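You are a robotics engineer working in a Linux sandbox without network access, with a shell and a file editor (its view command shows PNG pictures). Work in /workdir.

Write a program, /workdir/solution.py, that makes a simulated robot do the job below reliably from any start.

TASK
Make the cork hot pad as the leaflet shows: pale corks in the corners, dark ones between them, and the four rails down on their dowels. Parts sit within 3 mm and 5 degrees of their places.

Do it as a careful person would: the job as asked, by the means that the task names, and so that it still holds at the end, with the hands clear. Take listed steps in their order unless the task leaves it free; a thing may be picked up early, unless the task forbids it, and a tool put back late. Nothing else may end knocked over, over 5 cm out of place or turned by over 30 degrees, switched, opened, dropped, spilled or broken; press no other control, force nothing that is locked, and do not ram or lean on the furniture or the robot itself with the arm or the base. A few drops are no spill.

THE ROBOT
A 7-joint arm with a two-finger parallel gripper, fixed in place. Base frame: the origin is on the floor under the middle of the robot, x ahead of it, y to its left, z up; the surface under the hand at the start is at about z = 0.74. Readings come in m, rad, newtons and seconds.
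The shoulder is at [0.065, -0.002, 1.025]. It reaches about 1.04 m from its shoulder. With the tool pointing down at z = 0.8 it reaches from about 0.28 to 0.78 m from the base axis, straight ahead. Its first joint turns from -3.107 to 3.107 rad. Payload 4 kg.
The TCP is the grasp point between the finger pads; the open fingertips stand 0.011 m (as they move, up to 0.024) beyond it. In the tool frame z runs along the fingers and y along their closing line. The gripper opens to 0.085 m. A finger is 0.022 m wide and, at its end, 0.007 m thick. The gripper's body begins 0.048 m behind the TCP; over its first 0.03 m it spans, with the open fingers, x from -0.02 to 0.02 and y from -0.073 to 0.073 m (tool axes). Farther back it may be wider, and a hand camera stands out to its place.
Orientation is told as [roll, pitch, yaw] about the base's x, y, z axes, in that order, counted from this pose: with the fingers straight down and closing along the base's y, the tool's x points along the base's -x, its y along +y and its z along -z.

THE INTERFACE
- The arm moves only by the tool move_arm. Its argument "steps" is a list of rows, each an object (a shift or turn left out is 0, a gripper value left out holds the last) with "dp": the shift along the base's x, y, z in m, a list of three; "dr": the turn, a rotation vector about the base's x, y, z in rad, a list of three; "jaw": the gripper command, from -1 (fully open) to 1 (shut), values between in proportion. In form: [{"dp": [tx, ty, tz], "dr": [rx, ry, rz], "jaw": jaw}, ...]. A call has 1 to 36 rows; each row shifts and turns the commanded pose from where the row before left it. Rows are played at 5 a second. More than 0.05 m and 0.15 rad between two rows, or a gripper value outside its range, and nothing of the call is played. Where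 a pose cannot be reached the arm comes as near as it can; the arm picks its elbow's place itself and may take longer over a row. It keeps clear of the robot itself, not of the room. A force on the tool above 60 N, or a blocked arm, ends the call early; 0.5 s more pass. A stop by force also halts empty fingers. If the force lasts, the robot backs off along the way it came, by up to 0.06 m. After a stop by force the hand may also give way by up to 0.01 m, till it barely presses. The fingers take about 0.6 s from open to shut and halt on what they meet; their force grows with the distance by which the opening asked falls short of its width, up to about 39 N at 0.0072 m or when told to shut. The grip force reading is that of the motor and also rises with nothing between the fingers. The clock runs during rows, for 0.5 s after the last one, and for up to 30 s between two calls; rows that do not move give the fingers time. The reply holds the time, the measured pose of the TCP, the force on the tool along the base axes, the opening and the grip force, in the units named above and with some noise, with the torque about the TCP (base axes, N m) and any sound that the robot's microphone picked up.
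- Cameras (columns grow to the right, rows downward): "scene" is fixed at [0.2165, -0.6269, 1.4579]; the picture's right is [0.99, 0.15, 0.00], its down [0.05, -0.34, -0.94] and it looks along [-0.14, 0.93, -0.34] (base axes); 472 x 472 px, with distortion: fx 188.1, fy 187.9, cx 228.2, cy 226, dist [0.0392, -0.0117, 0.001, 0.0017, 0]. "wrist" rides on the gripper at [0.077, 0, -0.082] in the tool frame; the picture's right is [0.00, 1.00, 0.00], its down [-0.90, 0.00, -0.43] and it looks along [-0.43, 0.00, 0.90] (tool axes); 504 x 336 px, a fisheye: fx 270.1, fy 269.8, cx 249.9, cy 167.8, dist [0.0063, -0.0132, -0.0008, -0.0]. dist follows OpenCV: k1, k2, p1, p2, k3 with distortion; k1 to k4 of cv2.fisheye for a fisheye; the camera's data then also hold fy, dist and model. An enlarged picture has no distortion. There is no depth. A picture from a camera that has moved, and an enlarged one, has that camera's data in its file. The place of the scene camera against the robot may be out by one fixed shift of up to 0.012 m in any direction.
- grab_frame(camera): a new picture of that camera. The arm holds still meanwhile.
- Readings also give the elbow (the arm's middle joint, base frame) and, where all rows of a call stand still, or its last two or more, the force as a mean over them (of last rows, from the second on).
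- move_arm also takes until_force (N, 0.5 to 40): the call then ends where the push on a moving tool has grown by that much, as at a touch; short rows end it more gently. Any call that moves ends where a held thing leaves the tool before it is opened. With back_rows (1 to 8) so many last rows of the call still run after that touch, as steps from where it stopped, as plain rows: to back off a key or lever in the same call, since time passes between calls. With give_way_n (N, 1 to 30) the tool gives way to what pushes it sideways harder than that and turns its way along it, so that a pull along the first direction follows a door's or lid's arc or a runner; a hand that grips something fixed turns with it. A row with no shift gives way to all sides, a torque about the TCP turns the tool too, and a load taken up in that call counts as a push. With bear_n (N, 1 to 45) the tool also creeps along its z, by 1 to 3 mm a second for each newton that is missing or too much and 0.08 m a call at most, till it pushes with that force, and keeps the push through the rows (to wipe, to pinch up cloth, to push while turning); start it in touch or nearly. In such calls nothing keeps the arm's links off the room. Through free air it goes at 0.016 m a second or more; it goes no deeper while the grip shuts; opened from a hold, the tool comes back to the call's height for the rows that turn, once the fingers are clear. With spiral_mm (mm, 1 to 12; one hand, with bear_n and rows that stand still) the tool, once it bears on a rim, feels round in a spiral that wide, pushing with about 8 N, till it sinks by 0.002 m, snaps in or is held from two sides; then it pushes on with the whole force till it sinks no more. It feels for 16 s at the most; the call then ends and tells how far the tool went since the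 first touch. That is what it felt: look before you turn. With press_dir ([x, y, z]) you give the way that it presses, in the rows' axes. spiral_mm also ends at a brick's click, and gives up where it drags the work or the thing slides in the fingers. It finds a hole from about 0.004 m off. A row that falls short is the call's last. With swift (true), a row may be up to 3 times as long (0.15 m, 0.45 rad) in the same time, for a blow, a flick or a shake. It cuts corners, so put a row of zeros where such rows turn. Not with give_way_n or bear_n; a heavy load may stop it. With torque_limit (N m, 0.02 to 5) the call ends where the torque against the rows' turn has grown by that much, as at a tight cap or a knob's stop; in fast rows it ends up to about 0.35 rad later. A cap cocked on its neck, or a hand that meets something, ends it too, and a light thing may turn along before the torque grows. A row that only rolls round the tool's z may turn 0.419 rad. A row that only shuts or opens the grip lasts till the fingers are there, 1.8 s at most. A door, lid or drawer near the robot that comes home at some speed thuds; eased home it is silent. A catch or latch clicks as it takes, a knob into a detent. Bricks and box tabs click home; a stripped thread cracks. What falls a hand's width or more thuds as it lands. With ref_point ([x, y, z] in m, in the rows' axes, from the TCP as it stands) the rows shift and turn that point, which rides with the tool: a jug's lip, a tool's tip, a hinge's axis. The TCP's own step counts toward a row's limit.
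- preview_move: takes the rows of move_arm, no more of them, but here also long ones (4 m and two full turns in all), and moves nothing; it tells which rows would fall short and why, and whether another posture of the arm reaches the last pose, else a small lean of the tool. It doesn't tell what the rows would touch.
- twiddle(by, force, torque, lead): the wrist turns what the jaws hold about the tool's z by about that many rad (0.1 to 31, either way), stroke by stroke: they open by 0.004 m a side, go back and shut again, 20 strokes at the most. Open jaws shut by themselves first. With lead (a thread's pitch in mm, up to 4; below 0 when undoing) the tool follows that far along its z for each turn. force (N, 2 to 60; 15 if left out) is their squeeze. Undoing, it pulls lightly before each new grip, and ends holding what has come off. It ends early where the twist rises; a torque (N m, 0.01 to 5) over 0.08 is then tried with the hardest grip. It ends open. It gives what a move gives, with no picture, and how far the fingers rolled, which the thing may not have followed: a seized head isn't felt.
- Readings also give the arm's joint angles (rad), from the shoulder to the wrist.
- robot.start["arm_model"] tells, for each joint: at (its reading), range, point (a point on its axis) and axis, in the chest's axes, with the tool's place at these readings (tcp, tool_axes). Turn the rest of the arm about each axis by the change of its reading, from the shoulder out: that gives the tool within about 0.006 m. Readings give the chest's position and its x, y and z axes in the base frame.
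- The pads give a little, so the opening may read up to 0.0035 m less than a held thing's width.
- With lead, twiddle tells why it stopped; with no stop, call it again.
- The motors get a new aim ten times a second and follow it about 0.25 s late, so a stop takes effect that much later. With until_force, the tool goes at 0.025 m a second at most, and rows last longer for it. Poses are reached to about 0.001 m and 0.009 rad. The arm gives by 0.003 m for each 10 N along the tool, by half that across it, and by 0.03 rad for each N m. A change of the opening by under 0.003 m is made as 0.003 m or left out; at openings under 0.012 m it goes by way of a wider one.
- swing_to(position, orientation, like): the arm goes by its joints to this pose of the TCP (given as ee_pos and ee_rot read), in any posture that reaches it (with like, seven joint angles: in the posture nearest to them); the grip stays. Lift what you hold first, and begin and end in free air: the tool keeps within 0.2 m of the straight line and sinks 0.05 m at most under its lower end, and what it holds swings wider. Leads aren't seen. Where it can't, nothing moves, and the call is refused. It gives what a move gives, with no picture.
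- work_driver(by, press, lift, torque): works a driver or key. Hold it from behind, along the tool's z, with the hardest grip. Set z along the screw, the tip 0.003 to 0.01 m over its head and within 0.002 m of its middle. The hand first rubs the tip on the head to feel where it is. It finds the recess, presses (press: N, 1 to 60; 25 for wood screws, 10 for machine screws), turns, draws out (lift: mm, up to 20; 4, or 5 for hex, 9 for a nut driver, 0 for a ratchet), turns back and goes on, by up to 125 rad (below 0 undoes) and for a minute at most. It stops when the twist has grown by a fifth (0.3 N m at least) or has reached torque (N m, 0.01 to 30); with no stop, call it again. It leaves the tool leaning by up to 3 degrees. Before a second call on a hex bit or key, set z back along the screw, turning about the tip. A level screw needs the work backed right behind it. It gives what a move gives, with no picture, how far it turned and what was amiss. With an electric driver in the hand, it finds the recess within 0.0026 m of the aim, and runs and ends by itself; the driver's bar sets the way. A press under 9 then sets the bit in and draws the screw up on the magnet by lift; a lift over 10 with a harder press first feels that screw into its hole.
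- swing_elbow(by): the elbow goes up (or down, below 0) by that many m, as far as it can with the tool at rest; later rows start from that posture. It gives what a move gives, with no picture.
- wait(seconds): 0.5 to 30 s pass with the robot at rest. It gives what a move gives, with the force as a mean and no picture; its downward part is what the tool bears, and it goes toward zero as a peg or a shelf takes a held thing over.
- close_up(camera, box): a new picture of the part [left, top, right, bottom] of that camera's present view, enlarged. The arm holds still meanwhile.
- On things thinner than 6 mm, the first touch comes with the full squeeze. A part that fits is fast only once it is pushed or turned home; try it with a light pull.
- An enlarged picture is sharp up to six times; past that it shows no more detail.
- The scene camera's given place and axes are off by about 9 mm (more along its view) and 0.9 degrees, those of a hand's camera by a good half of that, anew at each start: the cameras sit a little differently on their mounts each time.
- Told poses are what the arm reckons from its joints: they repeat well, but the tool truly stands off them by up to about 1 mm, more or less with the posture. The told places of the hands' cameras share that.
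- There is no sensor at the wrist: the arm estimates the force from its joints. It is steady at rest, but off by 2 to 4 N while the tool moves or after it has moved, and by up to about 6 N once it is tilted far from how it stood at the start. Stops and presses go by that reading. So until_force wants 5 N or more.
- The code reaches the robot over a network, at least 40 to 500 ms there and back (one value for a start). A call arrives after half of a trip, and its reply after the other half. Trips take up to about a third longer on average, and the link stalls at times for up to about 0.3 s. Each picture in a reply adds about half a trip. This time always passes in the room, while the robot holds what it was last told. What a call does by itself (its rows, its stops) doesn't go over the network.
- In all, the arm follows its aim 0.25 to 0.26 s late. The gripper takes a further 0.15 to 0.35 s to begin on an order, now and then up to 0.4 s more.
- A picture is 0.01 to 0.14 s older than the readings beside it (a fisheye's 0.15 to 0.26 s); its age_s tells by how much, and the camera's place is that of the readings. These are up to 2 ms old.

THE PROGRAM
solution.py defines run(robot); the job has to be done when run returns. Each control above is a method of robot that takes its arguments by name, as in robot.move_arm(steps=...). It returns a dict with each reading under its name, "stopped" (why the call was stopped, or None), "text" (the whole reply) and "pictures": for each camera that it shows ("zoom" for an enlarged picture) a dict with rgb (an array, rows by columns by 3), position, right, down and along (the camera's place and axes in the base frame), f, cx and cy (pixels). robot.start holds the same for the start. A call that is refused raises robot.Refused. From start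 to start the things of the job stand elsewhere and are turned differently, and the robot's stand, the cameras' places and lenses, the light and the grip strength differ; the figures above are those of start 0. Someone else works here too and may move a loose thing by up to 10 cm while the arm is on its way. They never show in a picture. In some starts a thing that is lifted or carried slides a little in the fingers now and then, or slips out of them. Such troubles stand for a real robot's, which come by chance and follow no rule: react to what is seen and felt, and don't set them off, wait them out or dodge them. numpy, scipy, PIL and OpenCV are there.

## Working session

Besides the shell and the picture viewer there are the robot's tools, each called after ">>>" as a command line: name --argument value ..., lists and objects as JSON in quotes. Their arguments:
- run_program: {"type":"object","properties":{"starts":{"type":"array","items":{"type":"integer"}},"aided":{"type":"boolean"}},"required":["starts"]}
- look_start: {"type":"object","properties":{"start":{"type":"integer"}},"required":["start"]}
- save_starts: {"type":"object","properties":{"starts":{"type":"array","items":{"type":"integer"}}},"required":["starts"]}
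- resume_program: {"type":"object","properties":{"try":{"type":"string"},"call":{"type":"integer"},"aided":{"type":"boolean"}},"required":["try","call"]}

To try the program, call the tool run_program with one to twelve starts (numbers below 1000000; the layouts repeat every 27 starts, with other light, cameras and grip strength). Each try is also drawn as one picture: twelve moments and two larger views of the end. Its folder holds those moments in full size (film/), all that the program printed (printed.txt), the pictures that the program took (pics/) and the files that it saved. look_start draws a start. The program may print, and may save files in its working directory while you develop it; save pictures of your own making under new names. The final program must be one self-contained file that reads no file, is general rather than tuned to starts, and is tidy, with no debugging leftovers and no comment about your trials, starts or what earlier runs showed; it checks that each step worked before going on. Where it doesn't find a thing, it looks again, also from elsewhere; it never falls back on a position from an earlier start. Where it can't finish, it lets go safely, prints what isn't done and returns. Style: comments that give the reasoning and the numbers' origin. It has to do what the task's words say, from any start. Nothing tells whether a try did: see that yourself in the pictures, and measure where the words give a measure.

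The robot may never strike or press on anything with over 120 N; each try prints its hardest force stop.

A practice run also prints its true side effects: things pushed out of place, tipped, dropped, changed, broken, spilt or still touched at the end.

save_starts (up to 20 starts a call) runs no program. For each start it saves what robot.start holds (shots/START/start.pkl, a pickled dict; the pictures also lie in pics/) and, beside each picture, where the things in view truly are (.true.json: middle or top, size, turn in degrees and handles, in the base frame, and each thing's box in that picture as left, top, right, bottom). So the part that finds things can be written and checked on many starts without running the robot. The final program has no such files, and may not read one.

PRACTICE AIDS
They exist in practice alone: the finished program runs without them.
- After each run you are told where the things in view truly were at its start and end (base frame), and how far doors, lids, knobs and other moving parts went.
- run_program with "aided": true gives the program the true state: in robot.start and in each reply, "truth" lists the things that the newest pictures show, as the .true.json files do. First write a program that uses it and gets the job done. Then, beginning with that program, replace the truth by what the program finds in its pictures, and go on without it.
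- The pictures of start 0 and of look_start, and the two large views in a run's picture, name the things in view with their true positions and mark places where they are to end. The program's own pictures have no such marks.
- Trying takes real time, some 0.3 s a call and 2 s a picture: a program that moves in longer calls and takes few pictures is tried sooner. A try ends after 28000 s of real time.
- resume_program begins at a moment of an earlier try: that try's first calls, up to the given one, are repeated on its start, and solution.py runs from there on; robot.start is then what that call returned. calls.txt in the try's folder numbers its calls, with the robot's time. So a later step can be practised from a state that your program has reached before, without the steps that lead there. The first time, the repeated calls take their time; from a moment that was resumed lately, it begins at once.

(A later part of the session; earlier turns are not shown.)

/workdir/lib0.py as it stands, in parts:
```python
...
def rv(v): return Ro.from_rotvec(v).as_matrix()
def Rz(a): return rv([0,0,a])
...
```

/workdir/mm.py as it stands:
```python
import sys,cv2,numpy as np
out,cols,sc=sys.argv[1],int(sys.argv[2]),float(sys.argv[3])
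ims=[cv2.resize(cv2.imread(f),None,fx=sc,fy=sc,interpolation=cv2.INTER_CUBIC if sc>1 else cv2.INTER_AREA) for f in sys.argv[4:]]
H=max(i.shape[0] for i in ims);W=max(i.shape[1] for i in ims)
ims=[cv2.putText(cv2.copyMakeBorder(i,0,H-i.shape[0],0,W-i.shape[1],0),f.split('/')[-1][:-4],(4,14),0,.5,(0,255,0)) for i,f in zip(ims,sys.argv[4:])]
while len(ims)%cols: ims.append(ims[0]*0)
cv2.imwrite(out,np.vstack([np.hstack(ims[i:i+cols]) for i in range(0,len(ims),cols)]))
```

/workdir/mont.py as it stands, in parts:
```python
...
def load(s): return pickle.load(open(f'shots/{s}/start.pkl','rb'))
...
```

View /workdir/v/a.png

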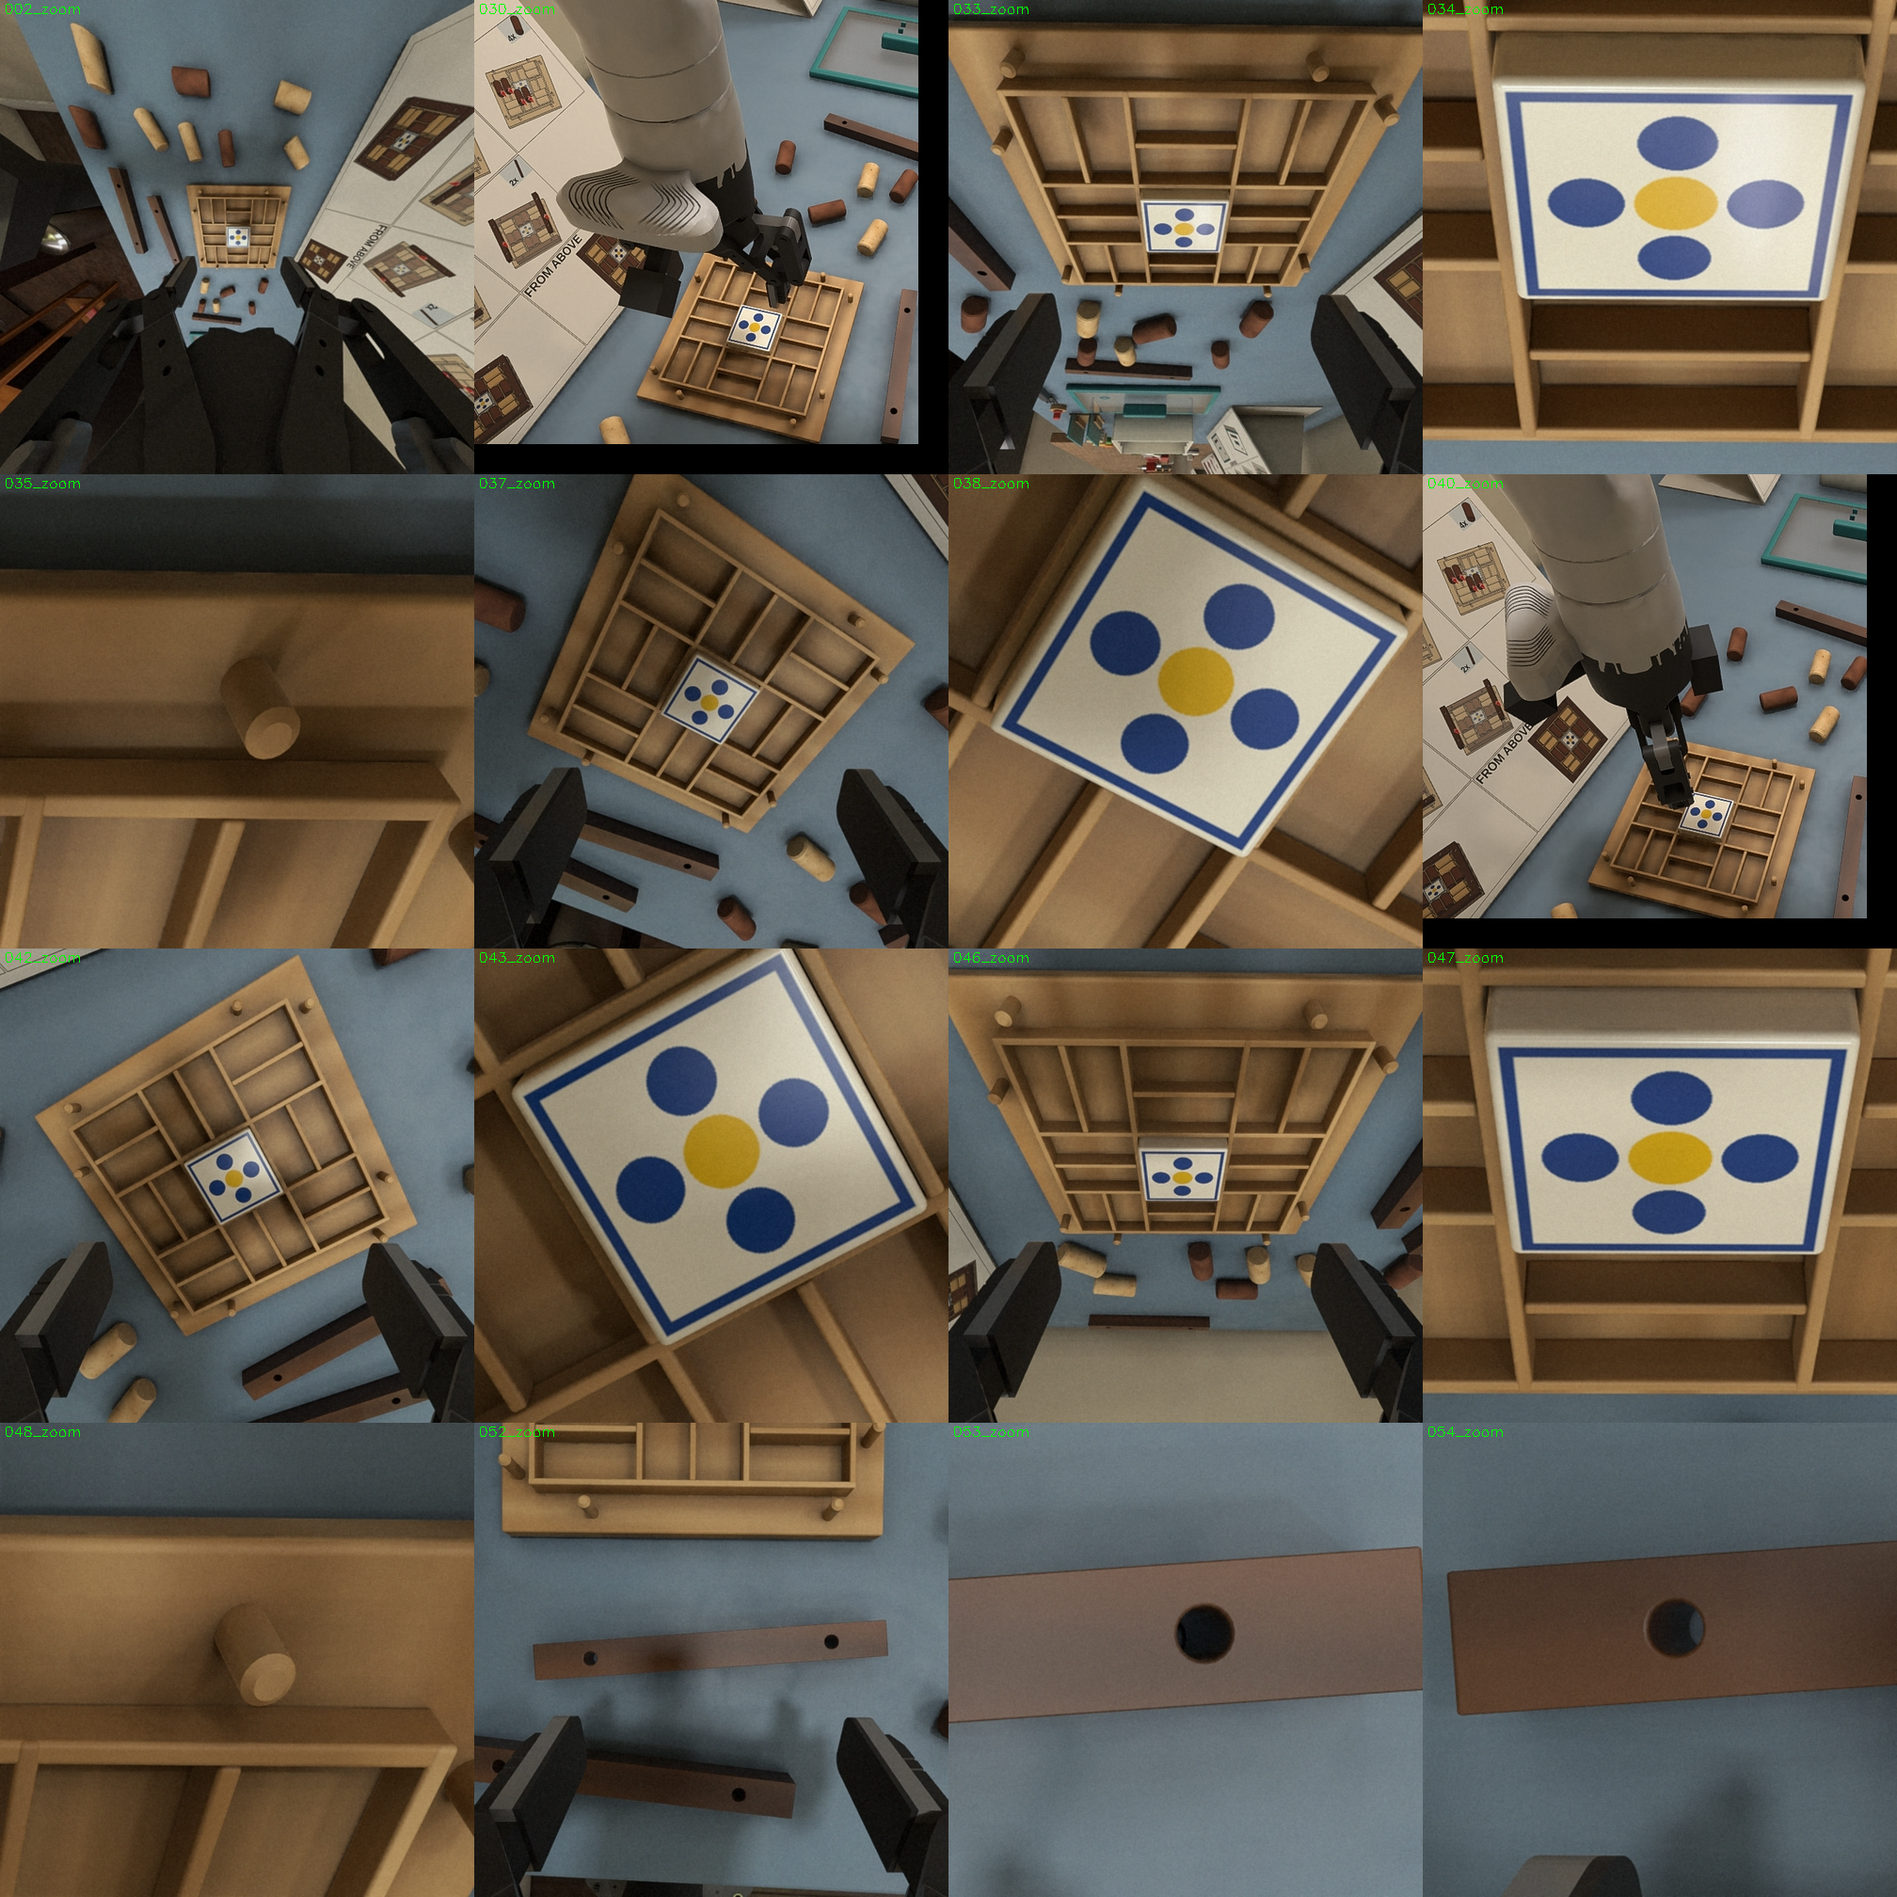

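View /workdir/v/b.png

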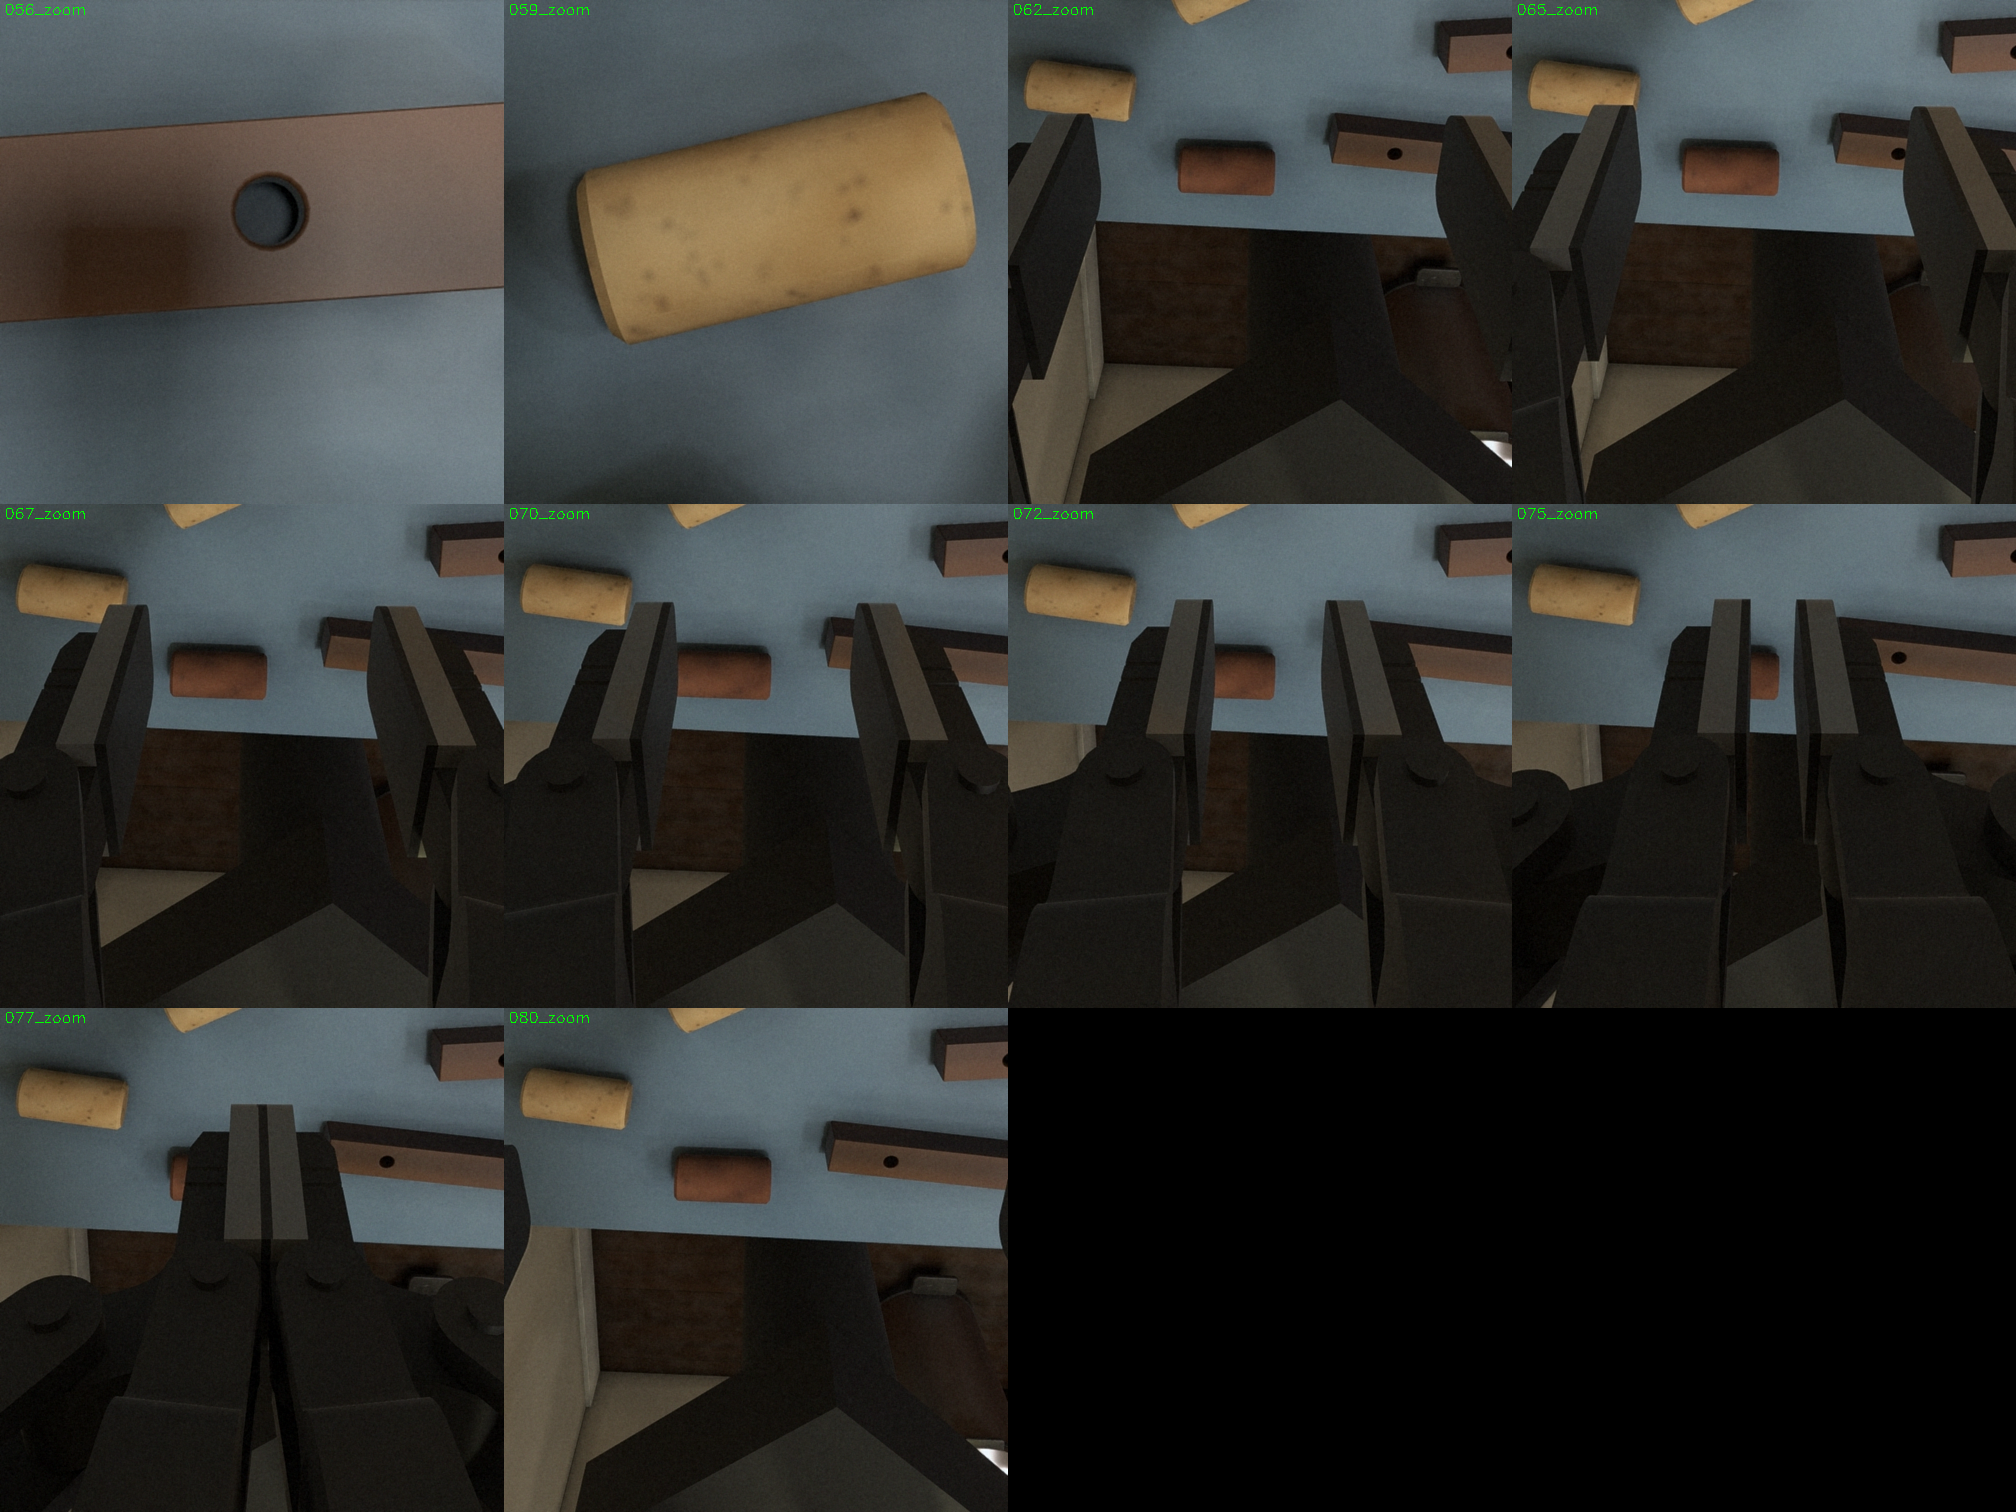

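```bash
cd /workdir; cat > geo.py <<'E'
import pickle,numpy as np,cv2,sys
from lib0 import *
from scipy.optimize import least_squares
from scipy.ndimage import map_coordinates, gaussian_filter
L=pickle.load(open('runs/006_start2/log.pkl','rb'))
for i,e in enumerate(L):
    p=e['pic'];Rc=np.array([p['right'],p['down'],p['along']]).T
    print(i,e['box'],p['f'],p['cx'],p['cy'],np.round(e['R'].T@(p['position']-e['p']),4),np.round((e['R'].T@Rc)[:,2],4),np.round((e['R'].T@Rc)[:,0],4))
E
python3 geo.py
```

```text
0 [0, 0, 504, 336] 117.5 251.8 251.8 [ 0.0765 -0.0004 -0.0818] [-0.4302 -0.002   0.9028] [-0.0014  1.      0.0016]
1 [113, 127, 253, 267] 588.6 387.2 333.1 [ 0.215  -0.1578 -0.3867] [-0.5087  0.1369  0.85  ] [-0.2682 -0.9634 -0.0053]
2 [102, 18, 402, 318] 353.6 247.2 251.3 [ 0.0764 -0.0008 -0.0817] [-0.4303  0.      0.9027] [1.1000e-03 1.0001e+00 7.0000e-04]
3 [204, 123, 294, 213] 1484.3 256.8 250.7 [ 0.0764 -0.0008 -0.0818] [-0.4302  0.      0.9028] [1.1000e-03 1.0001e+00 5.0000e-04]
4 [298, 11, 378, 91] 1180.4 -205.4 852.7 [ 0.0764 -0.0008 -0.0817] [-0.4303  0.      0.9027] [1.1000e-03 1.0001e+00 6.0000e-04]
5 [102, 18, 402, 318] 353.6 247.2 251.3 [ 0.0765 -0.0001 -0.0812] [-4.320e-01 -2.000e-04  9.019e-01] [9.e-04 1.e+00 7.e-04]
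6 [205, 122, 295, 212] 1484.3 251.4 256.4 [ 0.0764 -0.0001 -0.081 ] [-4.323e-01 -3.000e-04  9.018e-01] [1.e-03 1.e+00 8.e-04]
7 [112, 123, 252, 263] 588.6 390.5 346.4 [-0.0361 -0.2866 -0.4019] [-0.1271  0.5007  0.8563] [-0.9676 -0.2526  0.0041]
8 [102, 18, 402, 318] 353.6 247.2 251.3 [ 0.0765  0.0007 -0.0815] [-0.4318  0.0012  0.902 ] [-6.0000e-04  1.0001e+00 -1.7000e-03]
9 [204, 124, 294, 214] 1484.3 257.2 245.0 [ 0.0765  0.0007 -0.0814] [-0.4318  0.0012  0.9019] [-6.0000e-04  1.0001e+00 -1.7000e-03]
10 [102, 18, 402, 318] 353.6 247.2 251.3 [ 0.0772  0.0007 -0.0817] [-4.288e-01  7.000e-04  9.034e-01] [-0.0012  1.     -0.0014]
11 [204, 122, 294, 212] 1484.3 257.2 256.4 [ 0.077   0.0006 -0.0819] [-4.288e-01  6.000e-04  9.034e-01] [-0.0011  1.0001 -0.0012]
12 [298, 11, 378, 91] 1180.4 -205.4 852.7 [ 0.077   0.0006 -0.0819] [-4.288e-01  6.000e-04  9.034e-01] [-1.0000e-03  1.0001e+00 -1.1000e-03]
13 [102, 18, 402, 318] 353.6 247.2 251.3 [ 0.0767  0.0002 -0.0819] [-4.311e-01  1.000e-04  9.023e-01] [-3.0000e-04  1.0001e+00 -3.0000e-04]
14 [298, 118, 382, 202] 1406.3 -253.6 297.3 [ 0.0767  0.0002 -0.082 ] [-4.310e-01  1.000e-04  9.024e-01] [-3.0000e-04  1.0001e+00 -3.0000e-04]
15 [117, 131, 201, 215] 1406.3 761.2 221.2 [ 0.0767  0.0002 -0.082 ] [-0.431   0.      0.9024] [-3.0000e-04  1.0001e+00 -3.0000e-04]
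16 [208, 126, 292, 210] 1593.1 251.0 250.6 [ 0.0764  0.0005 -0.0819] [-4.312e-01 -2.000e-04  9.023e-01] [-8.0000e-04  1.0001e+00 -2.0000e-04]
17 [199, 116, 299, 216] 1329.3 256.6 261.1 [ 0.0761  0.0004 -0.0821] [-0.4307 -0.001   0.9026] [-1.0e-04  1.0e+00  1.2e-03]
18 [160, 156, 340, 336] 625.6 251.5 30.3 [ 0.0762  0.0004 -0.0814] [-4.324e-01 -6.000e-04  9.016e-01] [-1.e-03  1.e+00  2.e-04]
19 [160, 156, 340, 336] 625.6 251.5 30.3 [ 0.0763  0.0003 -0.0814] [-4.325e-01 -7.000e-04  9.016e-01] [-1.e-03  1.e+00  3.e-04]
20 [160, 156, 340, 336] 625.6 251.5 30.3 [ 0.0762  0.0004 -0.0814] [-4.325e-01 -5.000e-04  9.016e-01] [-1.e-03  1.e+00  2.e-04]
21 [160, 156, 340, 336] 625.6 251.5 30.3 [ 0.0763  0.0003 -0.0814] [-4.324e-01 -6.000e-04  9.016e-01] [-1.e-03  1.e+00  3.e-04]
22 [160, 156, 340, 336] 625.6 251.5 30.3 [ 0.0763  0.0003 -0.0814] [-4.324e-01 -6.000e-04  9.016e-01] [-9.e-04  1.e+00  3.e-04]
23 [160, 156, 340, 336] 625.6 251.5 30.3 [ 0.0762  0.0004 -0.0814] [-4.326e-01 -6.000e-04  9.016e-01] [-9.e-04  1.e+00  3.e-04]
24 [160, 156, 340, 336] 625.6 251.5 30.3 [ 0.0762  0.0004 -0.0814] [-4.325e-01 -7.000e-04  9.016e-01] [-9.e-04  1.e+00  3.e-04]
25 [160, 156, 340, 336] 625.6 251.5 30.3 [ 0.076   0.0004 -0.0815] [-4.307e-01 -7.000e-04  9.025e-01] [-9.e-04  1.e+00  3.e-04]
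```

```bash
cd /workdir; cat > geo.py <<'E'
import pickle,numpy as np,cv2,sys
from lib0 import *
from scipy.optimize import least_squares
from scipy.ndimage import map_coordinates, gaussian_filter
run=sys.argv[1]; idx=eval(sys.argv[2]); b0=eval(sys.argv[3]); useee=len(sys.argv)>4
L=pickle.load(open(f'runs/{run}/log.pkl','rb'))
MR=np.array([[0,1,0],[-0.9027,0,-0.4301],[-0.4301,0,0.9027]]).T
def cam(e,h):
    p=e['pic'];Rc=np.array([p['right'],p['down'],p['along']]).T; c=p['position']
    if useee: Rc=e['R']@MR; c=e['p']+e['R']@[0.0765,0,-0.0817]
    return c+Rc@h[:3],Rc@rv(h[3:6])
def proj(e,h,X):
    c,R=cam(e,h);v=(X-c)@R;p=e['pic'];return v[:,:2]/v[:,2:]*p['f']*(1+h[6])+[p['cx'],p['cy']]
def dots(e):
    im=e['pic']['rgb'].astype(float)
    lab=cv2.cvtColor(e['pic']['rgb'],cv2.COLOR_RGB2LAB)[...,2].astype(float)-128
    out=[]
    for m in (lab<-7,(lab>44)&(im[...,1]>0.7*im[...,0])):
        n,l,st,ce=cv2.connectedComponentsWithStats(cv2.morphologyEx(m.astype(np.uint8),cv2.MORPH_OPEN,np.ones((3,3))))
        out+= [ce[i] for i in range(1,n) if st[i,4]>60 and 0.68<st[i,4]/st[i,2]/st[i,3]<0.86]
    return np.array(out)
G=dict(d=0.0125,rb=0.0053,ry=0.0058,bo=0.0222,bi=0.0203,ht=0.028,plate=0.098,hp=0.008,wo=0.0793,hw=0.017,pitch=0.052,wt=0.0025)
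def model(g):
    P=[];T=[];K=[]
    a=np.linspace(0,2*np.pi,24,endpoint=False)
    for c,r in [((0,0),g['ry'])]+[((g['d']*i,g['d']*j),g['rb']) for i,j in((1,0),(-1,0),(0,1),(0,-1))]:
        P.append(np.c_[c[0]+r*np.cos(a),c[1]+r*np.sin(a),a*0+g['ht']]);T.append(np.c_[-np.sin(a),np.cos(a),a*0]);K+=[0]*24
    for k in range(4):
        Q=Rz(k*np.pi/2)
        for off,half,z,kk in((g['bo'],.018,g['ht'],0),(g['bi'],.018,g['ht'],0),(g['plate'],.09,g['hp'],1),(g['wo'],.075,g['hw'],2),(g['wo']-g['wt'],.075,g['hw'],2),(g['pitch']/2+g['wt']/2,.075,g['hw'],2),(g['pitch']/2-g['wt']/2,.075,g['hw'],2)):
            s=np.linspace(-half,half,24)
            P.append(np.c_[s,s*0+off,s*0+z]@Q.T);T.append(np.c_[s*0+1,s*0,s*0]@Q.T);K+=[kk]*24
    return np.vstack(P),np.vstack(T),np.array(K)
names=list(G); free=['d','rb','ry','bo','bi']
def unpack(x):
    g=dict(G); g.update(zip(free,x[11:])); return x[:7],x[7:11],g
def world(b,P): return P@Rz(b[3]).T+b[:3]
x=np.r_[np.zeros(7),b0[0],b0[1],0.74,np.radians(b0[2]),[G[k] for k in free]]
D={i:dots(L[i]) for i in idx}
def f0(y):
    r=[]
    for i in idx:
        if len(D[i])<3: continue
        u=proj(L[i],np.r_[y[:6],0],world(y[6:],np.array([[0,0,.028]])))[0]
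        dd=D[i]; 
        if len(dd)==5: r+=list((u-dd.mean(0))/L[i]['pic']['f'])
    return np.r_[r,y[:3]*0.01,y[3:6]*0.01,(y[6:]-x[7:11])*0.01]
print({i:len(D[i]) for i in idx})
y=least_squares(f0,np.r_[np.zeros(6),x[7:11]]).x; x[:6]=y[:6]; x[7:11]=y[6:]
def measure(e,h,b,g,rng,kinds):
    P,T,K=model(g); X=world(b,P);u=proj(e,h,X);t=proj(e,h,X+T@Rz(b[3]).T*1e-4)-u;t/=np.linalg.norm(t,axis=1)[:,None];n=np.c_[t[:,1],-t[:,0]]
    c,_=cam(e,h); dist=np.linalg.norm(X-c,axis=1); sc=e['pic']['f']/dist
    s=np.linspace(-1,1,41)[None]*rng*sc[:,None]; U=u[:,None]+s[...,None]*n[:,None]
    im=gaussian_filter(e['pic']['rgb'].astype(float),(0.8,0.8,0))
    pr=np.stack([map_coordinates(im[...,k],[U[...,1],U[...,0]],order=3) for k in range(3)],-1)
    gr=np.linalg.norm(np.gradient(pr,axis=1),axis=2); j=gr.argmax(1)
    ok=(j>0)&(j<40)&(U.min((1,2))>2)&(U.max((1,2))<501)&np.isin(K,kinds)&(gr.max(1)/(s[:,1]-s[:,0])>4)
    j=j.clip(1,39);r=np.arange(len(j));a,bb,cc=gr[r,j-1],gr[r,j],gr[r,j+1];off=s[r,j]+(a-cc)/(2*(a-2*bb+cc)-1e-9)*(s[:,1]-s[:,0])
    return ok,u+off[:,None]*n,n,sc
for it,(rng,kinds) in enumerate([(0.001,[0])]*4+[(0.0008,[0])]*2+[(0.0015,[0,1])]*3+[(0.001,[0,1,2])]*4):
    if it==6: free+=['hp']; x=np.r_[x,G['hp']]
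    if it==9: free+=['wo','hw','pitch','wt']; x=np.r_[x,G['wo'],G['hw'],G['pitch'],G['wt']]
    h,b,g=unpack(x); M={i:measure(L[i],h,b,g,rng,kinds) for i in idx}
    def f(x,split=False):
        h,b,g=unpack(x);X=world(b,model(g)[0]);r=[]
        for i in idx:
            ok,m,n,sc=M[i]; r.append((((proj(L[i],h,X)-m)*n).sum(1)/sc*1e3)[ok])
        return r if split else np.concatenate(r+[x[:6]*10,[x[6]*10]])
    x=least_squares(f,x,loss='cauchy',f_scale=0.2,x_scale=1e-3).x
    if it in(5,8,12):
        h,b,g=unpack(x);print(it,'h',np.round(h*1e3,2),'b',np.round(b[:3],4),np.degrees(b[3]).round(2),{k:round(float(g[k])*1e3,2) for k in free},[round(float(np.median(abs(r))),3) for r in f(x,True)])
pickle.dump((h,b,g),open(f'runs/{run}/fit.pkl','wb'))
ims=[]
for i in idx:
    im=cv2.resize(L[i]['pic']['rgb'][...,::-1],None,fx=1.5,fy=1.5,interpolation=cv2.INTER_CUBIC).copy()
    P=model(g)[0]; a=np.linspace(0,6.28,12)
    for k in range(4):
        for dx in(-0.0695,0.0505):
            for z,r in((0.008,0.003),(0.02,0.002)): P=np.vstack([P,np.c_[-dx+r*np.cos(a),a*0-0.0885+r*np.sin(a),a*0+z]@Rz(k*np.pi/2).T])
    for u in (proj(L[i],h,world(b,P))+0.5)*1.5-0.5:
        if abs(u).max()<2000: cv2.circle(im,(int(u[0]*16),int(u[1]*16)),12,(0,255,0),-1,cv2.LINE_AA,4)
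    cv2.imwrite(f'v/g{i}.png',im)
E
python3 geo.py 006_start2 "[2,3,4,5,6,8,9,10,11,12,13]" "(0.517,0.451,-42)"; python3 geo.py 005_start3 "[1,2,3,5,6,7,9,10,11,13,14,15]" "(0.431,0.426,-43)"; 
```

```text
{2: 5, 3: 5, 4: 0, 5: 5, 6: 5, 8: 5, 9: 5, 10: 5, 11: 5, 12: 0, 13: 0}
5 h [ -2.83   0.99   4.73 -18.02   7.19  -4.02 -90.13] b [0.5171 0.4505 0.7396] -42.41 {'d': 13.8, 'rb': 5.83, 'ry': 6.38, 'bo': 19.41, 'bi': 19.42} [0.059, 0.094, nan, 0.19, 0.071, 0.066, 0.114, 0.082, 0.05, nan, nan]
8 h [  -3.61    0.21   11.32  -22.67   11.49  -13.56 -127.84] b [0.5171 0.4505 0.7395] -41.72 {'d': 13.95, 'rb': 5.89, 'ry': 6.47, 'bo': 19.53, 'bi': 19.53, 'hp': 7.81} [0.1, 0.097, 0.962, 0.196, 0.081, 0.121, 0.151, 0.147, 0.07, 0.274, 0.472]
12 h [  -3.52    0.45    9.59  -21.23   10.95  -17.62 -118.55] b [0.5171 0.4505 0.7395] -41.46 {'d': 13.92, 'rb': 5.88, 'ry': 6.44, 'bo': 19.54, 'bi': 19.54, 'hp': 5.98, 'wo': 80.41, 'hw': 15.68, 'pitch': 52.0, 'wt': 2.52} [0.146, 0.13, 0.15, 0.251, 0.091, 0.188, 0.157, 0.167, 0.113, 0.189, 0.317]
{1: 5, 2: 3, 3: 4, 5: 5, 6: 3, 7: 4, 9: 3, 10: 2, 11: 2, 13: 5, 14: 4, 15: 4}
5 h [   0.94   32.38  118.44  167.44   -5.13   31.6  -162.81] b [0.4314 0.4262 0.7664] -45.25 {'d': 9.7, 'rb': 5.38, 'ry': 3.31, 'bo': 16.48, 'bi': 16.48} [0.179, 0.158, 0.258, 0.167, 0.116, 0.155, 0.247, 0.209, 0.065, 0.194, 0.209, 0.109]
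8 h [  1.35  24.68 169.44 312.75   3.66 -29.74  89.39] b [0.4313 0.4266 0.7272] -41.38 {'d': 6.81, 'rb': 3.49, 'ry': 2.88, 'bo': 10.02, 'bi': 10.02, 'hp': -57.61} [0.239, 0.822, 0.454, 0.278, 0.307, 0.453, 0.315, 0.051, 0.057, 0.58, 0.253, 0.228]
12 h [  2.23  24.52 170.3  318.08  14.64 -99.44 149.16] b [0.4313 0.4265 0.7253] -37.46 {'d': 6.76, 'rb': 2.76, 'ry': 3.43, 'bo': 9.63, 'bi': 9.63, 'hp': -65.24, 'wo': 1.809645640923158e+16, 'hw': 16.5, 'pitch': 50.63, 'wt': 1.33} [0.213, 0.368, 0.297, 0.213, 0.78, 0.576, 0.361, 0.12, 0.118, 0.369, 0.184, 0.148]
numpy/_core/fromnumeric.py:3860: RuntimeWarning: Mean of empty slice.
  return _methods._mean(a, axis=axis, dtype=dtype,
numpy/_core/_methods.py:144: RuntimeWarning: invalid value encountered in scalar divide
  ret = ret.dtype.type(ret / rcount)
```

```bash
cd /workdir; sed -i 's/G=dict(d=0.0125,rb=0.0053,ry=0.0058,bo=0.0222,bi=0.0203/G=dict(d=0.0126,rb=0.0053,ry=0.0058,bo=0.0222,bi=0.0204/; s/\[x\[6\]\*10\]/[x[6]*FW]/; s/^names=list(G)/FW=1e4\nnames=list(G)/' geo.py
python3 - <<'E'
import pickle,numpy as np,cv2
L=pickle.load(open('/workdir/runs/005_start3/log.pkl','rb'))
im=L[9]['pic']['rgb'].astype(float)
print(im[240,185:300].astype(int).tolist())
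L=pickle.load(open('/workdir/runs/006_start2/log.pkl','rb'))
cv2.imwrite('/workdir/v/a.png',cv2.resize(L[11]['pic']['rgb'][...,::-1],None,fx=2.5,fy=2.5,interpolation=cv2.INTER_CUBIC))
E
```

```text
[[62, 42, 21], [70, 49, 26], [73, 51, 27], [70, 48, 24], [68, 47, 24], [68, 49, 25], [113, 94, 69], [136, 119, 95], [162, 148, 132], [101, 96, 96], [28, 32, 50], [33, 42, 66], [31, 37, 52], [118, 113, 110], [169, 155, 137], [159, 142, 118], [160, 143, 119], [171, 157, 141], [114, 109, 109], [33, 38, 56], [37, 47, 75], [36, 48, 79], [37, 49, 81], [39, 51, 83], [43, 54, 86], [44, 54, 86], [47, 57, 89], [48, 59, 90], [50, 61, 91], [51, 61, 92], [54, 63, 95], [57, 66, 98], [59, 69, 100], [61, 70, 101], [63, 72, 103], [64, 73, 103], [65, 74, 104], [69, 77, 107], [72, 79, 109], [77, 82, 110], [74, 74, 91], [162, 155, 152], [217, 202, 181], [213, 190, 150], [196, 163, 103], [196, 157, 82], [205, 162, 82], [208, 164, 83], [209, 165, 84], [210, 168, 87], [212, 170, 90], [215, 173, 94], [215, 173, 96], [216, 175, 98], [218, 177, 102], [219, 179, 105], [221, 180, 107], [221, 181, 109], [221, 181, 110], [223, 184, 113], [225, 188, 117], [225, 188, 118], [225, 188, 119], [226, 189, 122], [228, 192, 126], [229, 193, 128], [229, 194, 131], [226, 193, 135], [226, 202, 154], [240, 225, 193], [243, 233, 216], [206, 202, 197], [151, 148, 156], [161, 159, 174], [162, 160, 175], [163, 161, 176], [164, 162, 177], [165, 164, 178], [169, 167, 181], [172, 169, 183], [174, 170, 184], [175, 171, 185], [177, 174, 187], [180, 177, 190], [181, 178, 191], [184, 181, 192], [184, 181, 193], [186, 182, 194], [188, 184, 195], [189, 185, 195], [192, 187, 198], [193, 188, 199], [195, 190, 200], [190, 185, 191], [222, 219, 217], [244, 241, 234], [240, 238, 230], [241, 239, 230], [244, 241, 235], [230, 226, 225],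 [195, 190, 196], [200, 194, 202], [192, 187, 191], [228, 220, 217], [236, 224, 210], [219, 202, 178], [202, 178, 149], [136, 106, 74], [156, 122, 86], [161, 126, 90], [160, 124, 88], [151, 116, 79], [139, 105, 69], [150, 115, 81], [151, 116, 82]]
```

View /workdir/v/a.png

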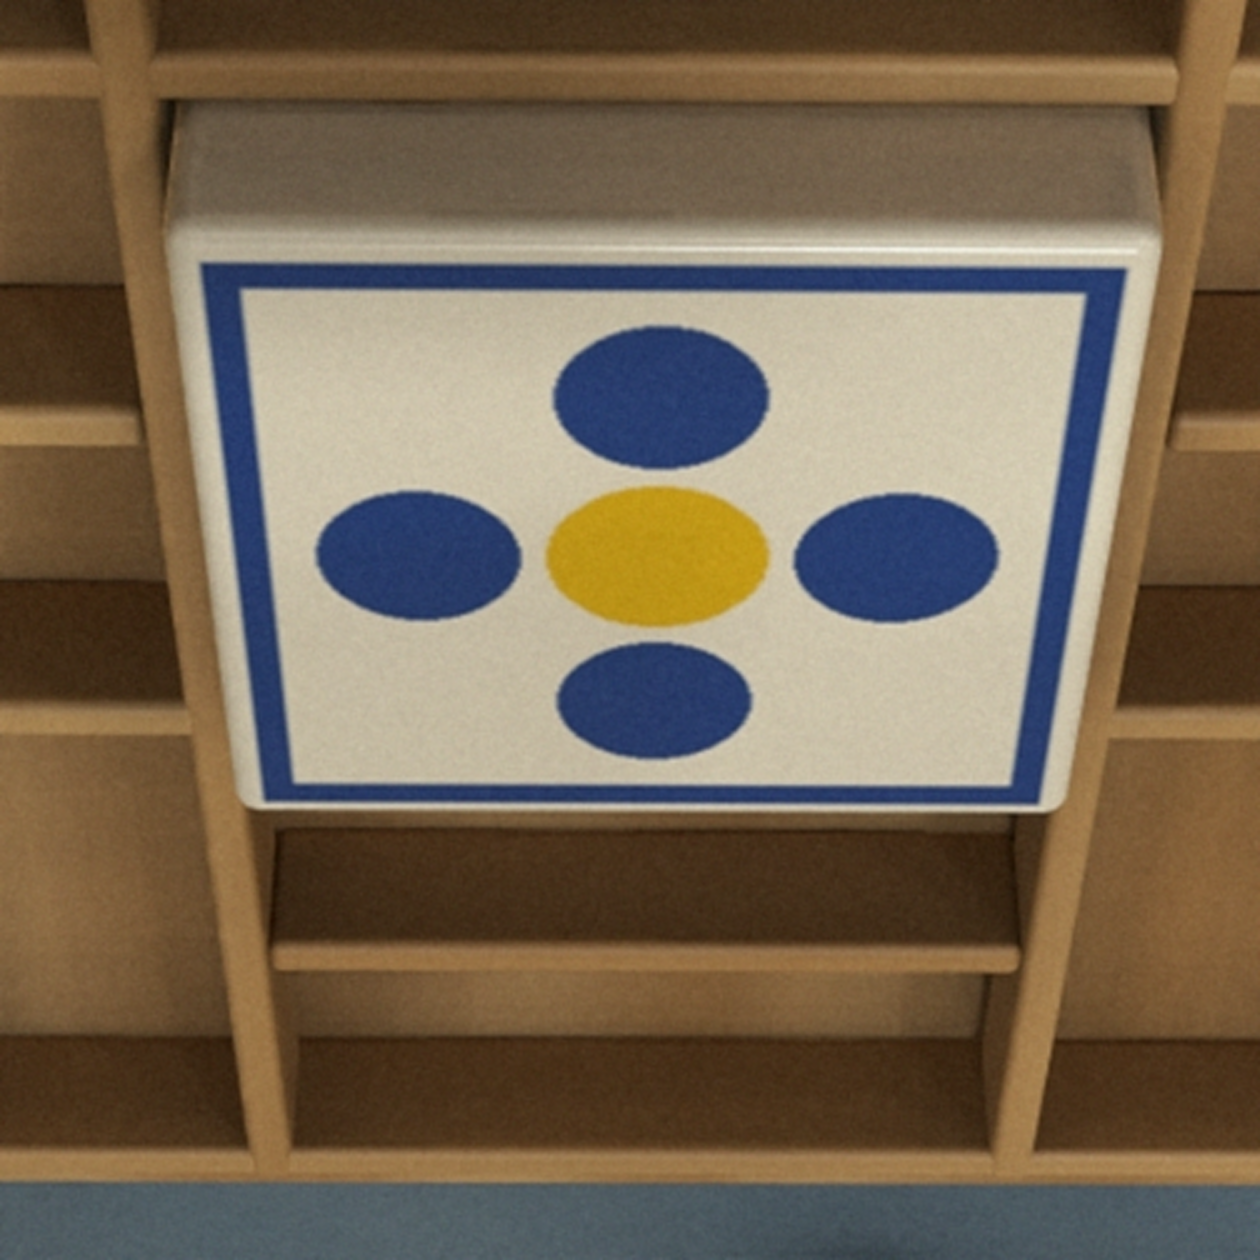

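```bash
cd /workdir; python3 - <<'E'
s=open('geo.py').read()
a=s.index('def f0(y):'); b=s.index('print({i:len')
s=s[:a]+'''def f0(y):
    r=[]
    for i in idx:
        if len(D[i])!=5: continue
        d=0.0124;P=np.array([[0,0,.028],[d,0,.028],[-d,0,.028],[0,d,.028],[0,-d,.028]])
        u=proj(L[i],np.r_[y[:6],0],world(y[6:],P))
        dd=D[i]; j=np.linalg.norm((u-u.mean(0))[:,None]-(dd-dd.mean(0))[None],axis=2).argmin(1)
        r+=list(((u-dd[j])/L[i]['pic']['f']).ravel())
    return np.r_[r,y[:3]*0.01,y[3:6]*0.01,(y[6:]-x[7:11])*[.01,.01,.1,.001]]
'''+s[b:]
s=s.replace('d=0.0126,rb=0.0053,ry=0.0058,bo=0.0222,bi=0.0204','d=0.0124,rb=0.0053,ry=0.00575,bo=0.0219,bi=0.0201').replace('[(0.001,[0])]*4+[(0.0008,[0])]*2','[(0.0006,[0])]*6').replace("x[7:11]=y[6:]","x[7:11]=y[6:];print(np.round(y,4),np.round(f0(y)*1e3,1))")
open('geo.py','w').write(s)
E
python3 geo.py 006_start2 "[2,3,4,5,6,8,9,10,11,12,13]" "(0.517,0.451,-42)" 2>/dev/null;  python3 geo.py 006_start2 "[2,3,4,5,6,8,9,10,11,12,13]" "(0.517,0.451,-42)" ee 2>/dev/null
```

```text
{2: 5, 3: 5, 4: 0, 5: 5, 6: 5, 8: 5, 9: 5, 10: 5, 11: 5, 12: 0, 13: 0}
[-0.003   0.0011  0.0073 -0.0159  0.0087 -0.0056  0.5171  0.4504  0.7396
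 -0.7366] [ 1.  -0.4 -0.1 -0.6 -0.2  0.1  0.   0.1 -0.7 -0.3 -0.1 -0.3 -0.4 -0.7
 -0.4 -0.  -0.3 -0.3 -0.5 -0.4  0.4  0.4  0.9  0.6  1.1  0.7  1.   1.
  0.6  0.4  0.1  0.2  0.2 -0.   0.2  0.3  0.2  0.2  0.3 -0.   0.2 -0.
 -0.3 -0.3 -0.7 -0.1 -0.5 -0.2 -0.3 -0.1 -0.6 -0.3 -0.6 -0.4 -0.7 -0.2
 -0.7 -0.3 -0.5 -0.4  0.1  0.2  0.2  0.6 -0.1  0.2  0.4  0.8  0.4  0.2
  0.1 -0.1  0.2 -0.   0.1 -0.3 -0.   0.   0.3 -0.3 -0.   0.   0.1 -0.2
  0.1 -0.1  0.   0.   0.   0. ]
5 h [ -2.67   1.68   4.44 -13.11   6.88  -5.16  -0.  ] b [0.5171 0.4505 0.7397] -42.32 {'d': 12.57, 'rb': 5.3, 'ry': 5.81, 'bo': 22.17, 'bi': 20.44} [0.029, 0.068, nan, 0.196, 0.052, 0.041, 0.096, 0.074, 0.032, nan, nan]
8 h [-2.61  2.43  5.77 -9.83  6.7  -5.85 -0.  ] b [0.5171 0.4504 0.7399] -42.29 {'d': 12.46, 'rb': 5.26, 'ry': 5.77, 'bo': 21.99, 'bi': 20.3, 'hp': 9.23} [0.066, 0.089, 0.642, 0.265, 0.064, 0.052, 0.084, 0.107, 0.048, 0.104, 0.502]
12 h [-2.59  2.69  6.03 -9.07  6.61 -5.7  -0.  ] b [0.5171 0.4504 0.7401] -42.29 {'d': 12.44, 'rb': 5.25, 'ry': 5.76, 'bo': 21.96, 'bi': 20.24, 'hp': 9.02, 'wo': 78.77, 'hw': 19.48, 'pitch': 51.68, 'wt': 2.69} [0.081, 0.101, 0.093, 0.16, 0.059, 0.098, 0.098, 0.115, 0.048, 0.141, 0.208]
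{2: 5, 3: 5, 4: 0, 5: 5, 6: 5, 8: 5, 9: 5, 10: 5, 11: 5, 12: 0, 13: 0}
[-0.0023  0.0053  0.0055  0.0038  0.0052 -0.0065  0.5172  0.4514  0.7406
 -0.7371] [ 1.2  0.   0.2  0.7 -0.2 -0.2 -0.   0.6 -0.2  0.2  0.2  0.5  0.   1.
 -0.2  0.1 -0.2  0.6  0.1  0.5 -0.5 -0.7 -0.1 -0.3  0.5 -0.5 -0.1 -0.3
 -0.  -0.4 -0.7 -0.6 -0.7 -0.6 -0.4 -0.6 -0.9 -0.7 -0.3 -0.5  0.9  0.5
  0.3  0.4  0.3  0.3  0.5  0.3  0.3  0.6  0.1  0.2 -0.1  0.3  0.2  0.2
  0.3  0.3  0.1  0.3  0.1 -0.6  0.1 -0.8 -0.   0.1  0.9 -0.1  0.  -0.4
 -0.4  0.  -0.4 -0.6 -0.3  0.4 -0.1 -0.1 -0.6 -0.1 -0.   0.1  0.1  0.
  0.1 -0.1  0.   0.   0.   0. ]
5 h [-2.94  3.43  1.05 -5.01  8.21 -8.9  -0.  ] b [0.5173 0.4514 0.7404] -42.08 {'d': 12.71, 'rb': 5.36, 'ry': 5.87, 'bo': 22.45, 'bi': 20.7} [0.048, 0.092, nan, 0.057, 0.137, 0.078, 0.044, 0.071, 0.041, nan, nan]
8 h [ -3.19   4.02   3.31  -2.32   9.65 -10.35  -0.  ] b [0.5173 0.4514 0.7405] -41.97 {'d': 12.56, 'rb': 5.3, 'ry': 5.81, 'bo': 22.19, 'bi': 20.47, 'hp': 6.26} [0.096, 0.115, 0.394, 0.054, 0.108, 0.08, 0.044, 0.109, 0.075, 0.181, 0.72]
12 h [ -2.75   3.49   4.1   -4.29   7.5  -11.25   0.  ] b [0.5172 0.4514 0.7403] -41.96 {'d': 12.53, 'rb': 5.28, 'ry': 5.79, 'bo': 22.12, 'bi': 20.4, 'hp': 6.43, 'wo': 79.92, 'hw': 17.18, 'pitch': 53.03, 'wt': 2.59} [0.097, 0.093, 0.55, 0.1, 0.13, 0.143, 0.083, 0.111, 0.063, 0.28, 0.198]
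```

```bash
cd /workdir; python3 geo.py 006_start2 "[2,3,4,5,6,8,9,10,11,12,13]" "(0.517,0.451,-42)" 2>/dev/null | tail -1; python3 mm.py v/a.png 3 0.85 v/g2.png v/g4.png v/g5.png v/g10.png v/g12.png v/g13.png
```

```text
12 h [-2.59  2.69  6.03 -9.07  6.61 -5.7  -0.  ] b [0.5171 0.4504 0.7401] -42.29 {'d': 12.44, 'rb': 5.25, 'ry': 5.76, 'bo': 21.96, 'bi': 20.24, 'hp': 9.02, 'wo': 78.77, 'hw': 19.48, 'pitch': 51.68, 'wt': 2.69} [0.081, 0.101, 0.093, 0.16, 0.059, 0.098, 0.098, 0.115, 0.048, 0.141, 0.208]
```

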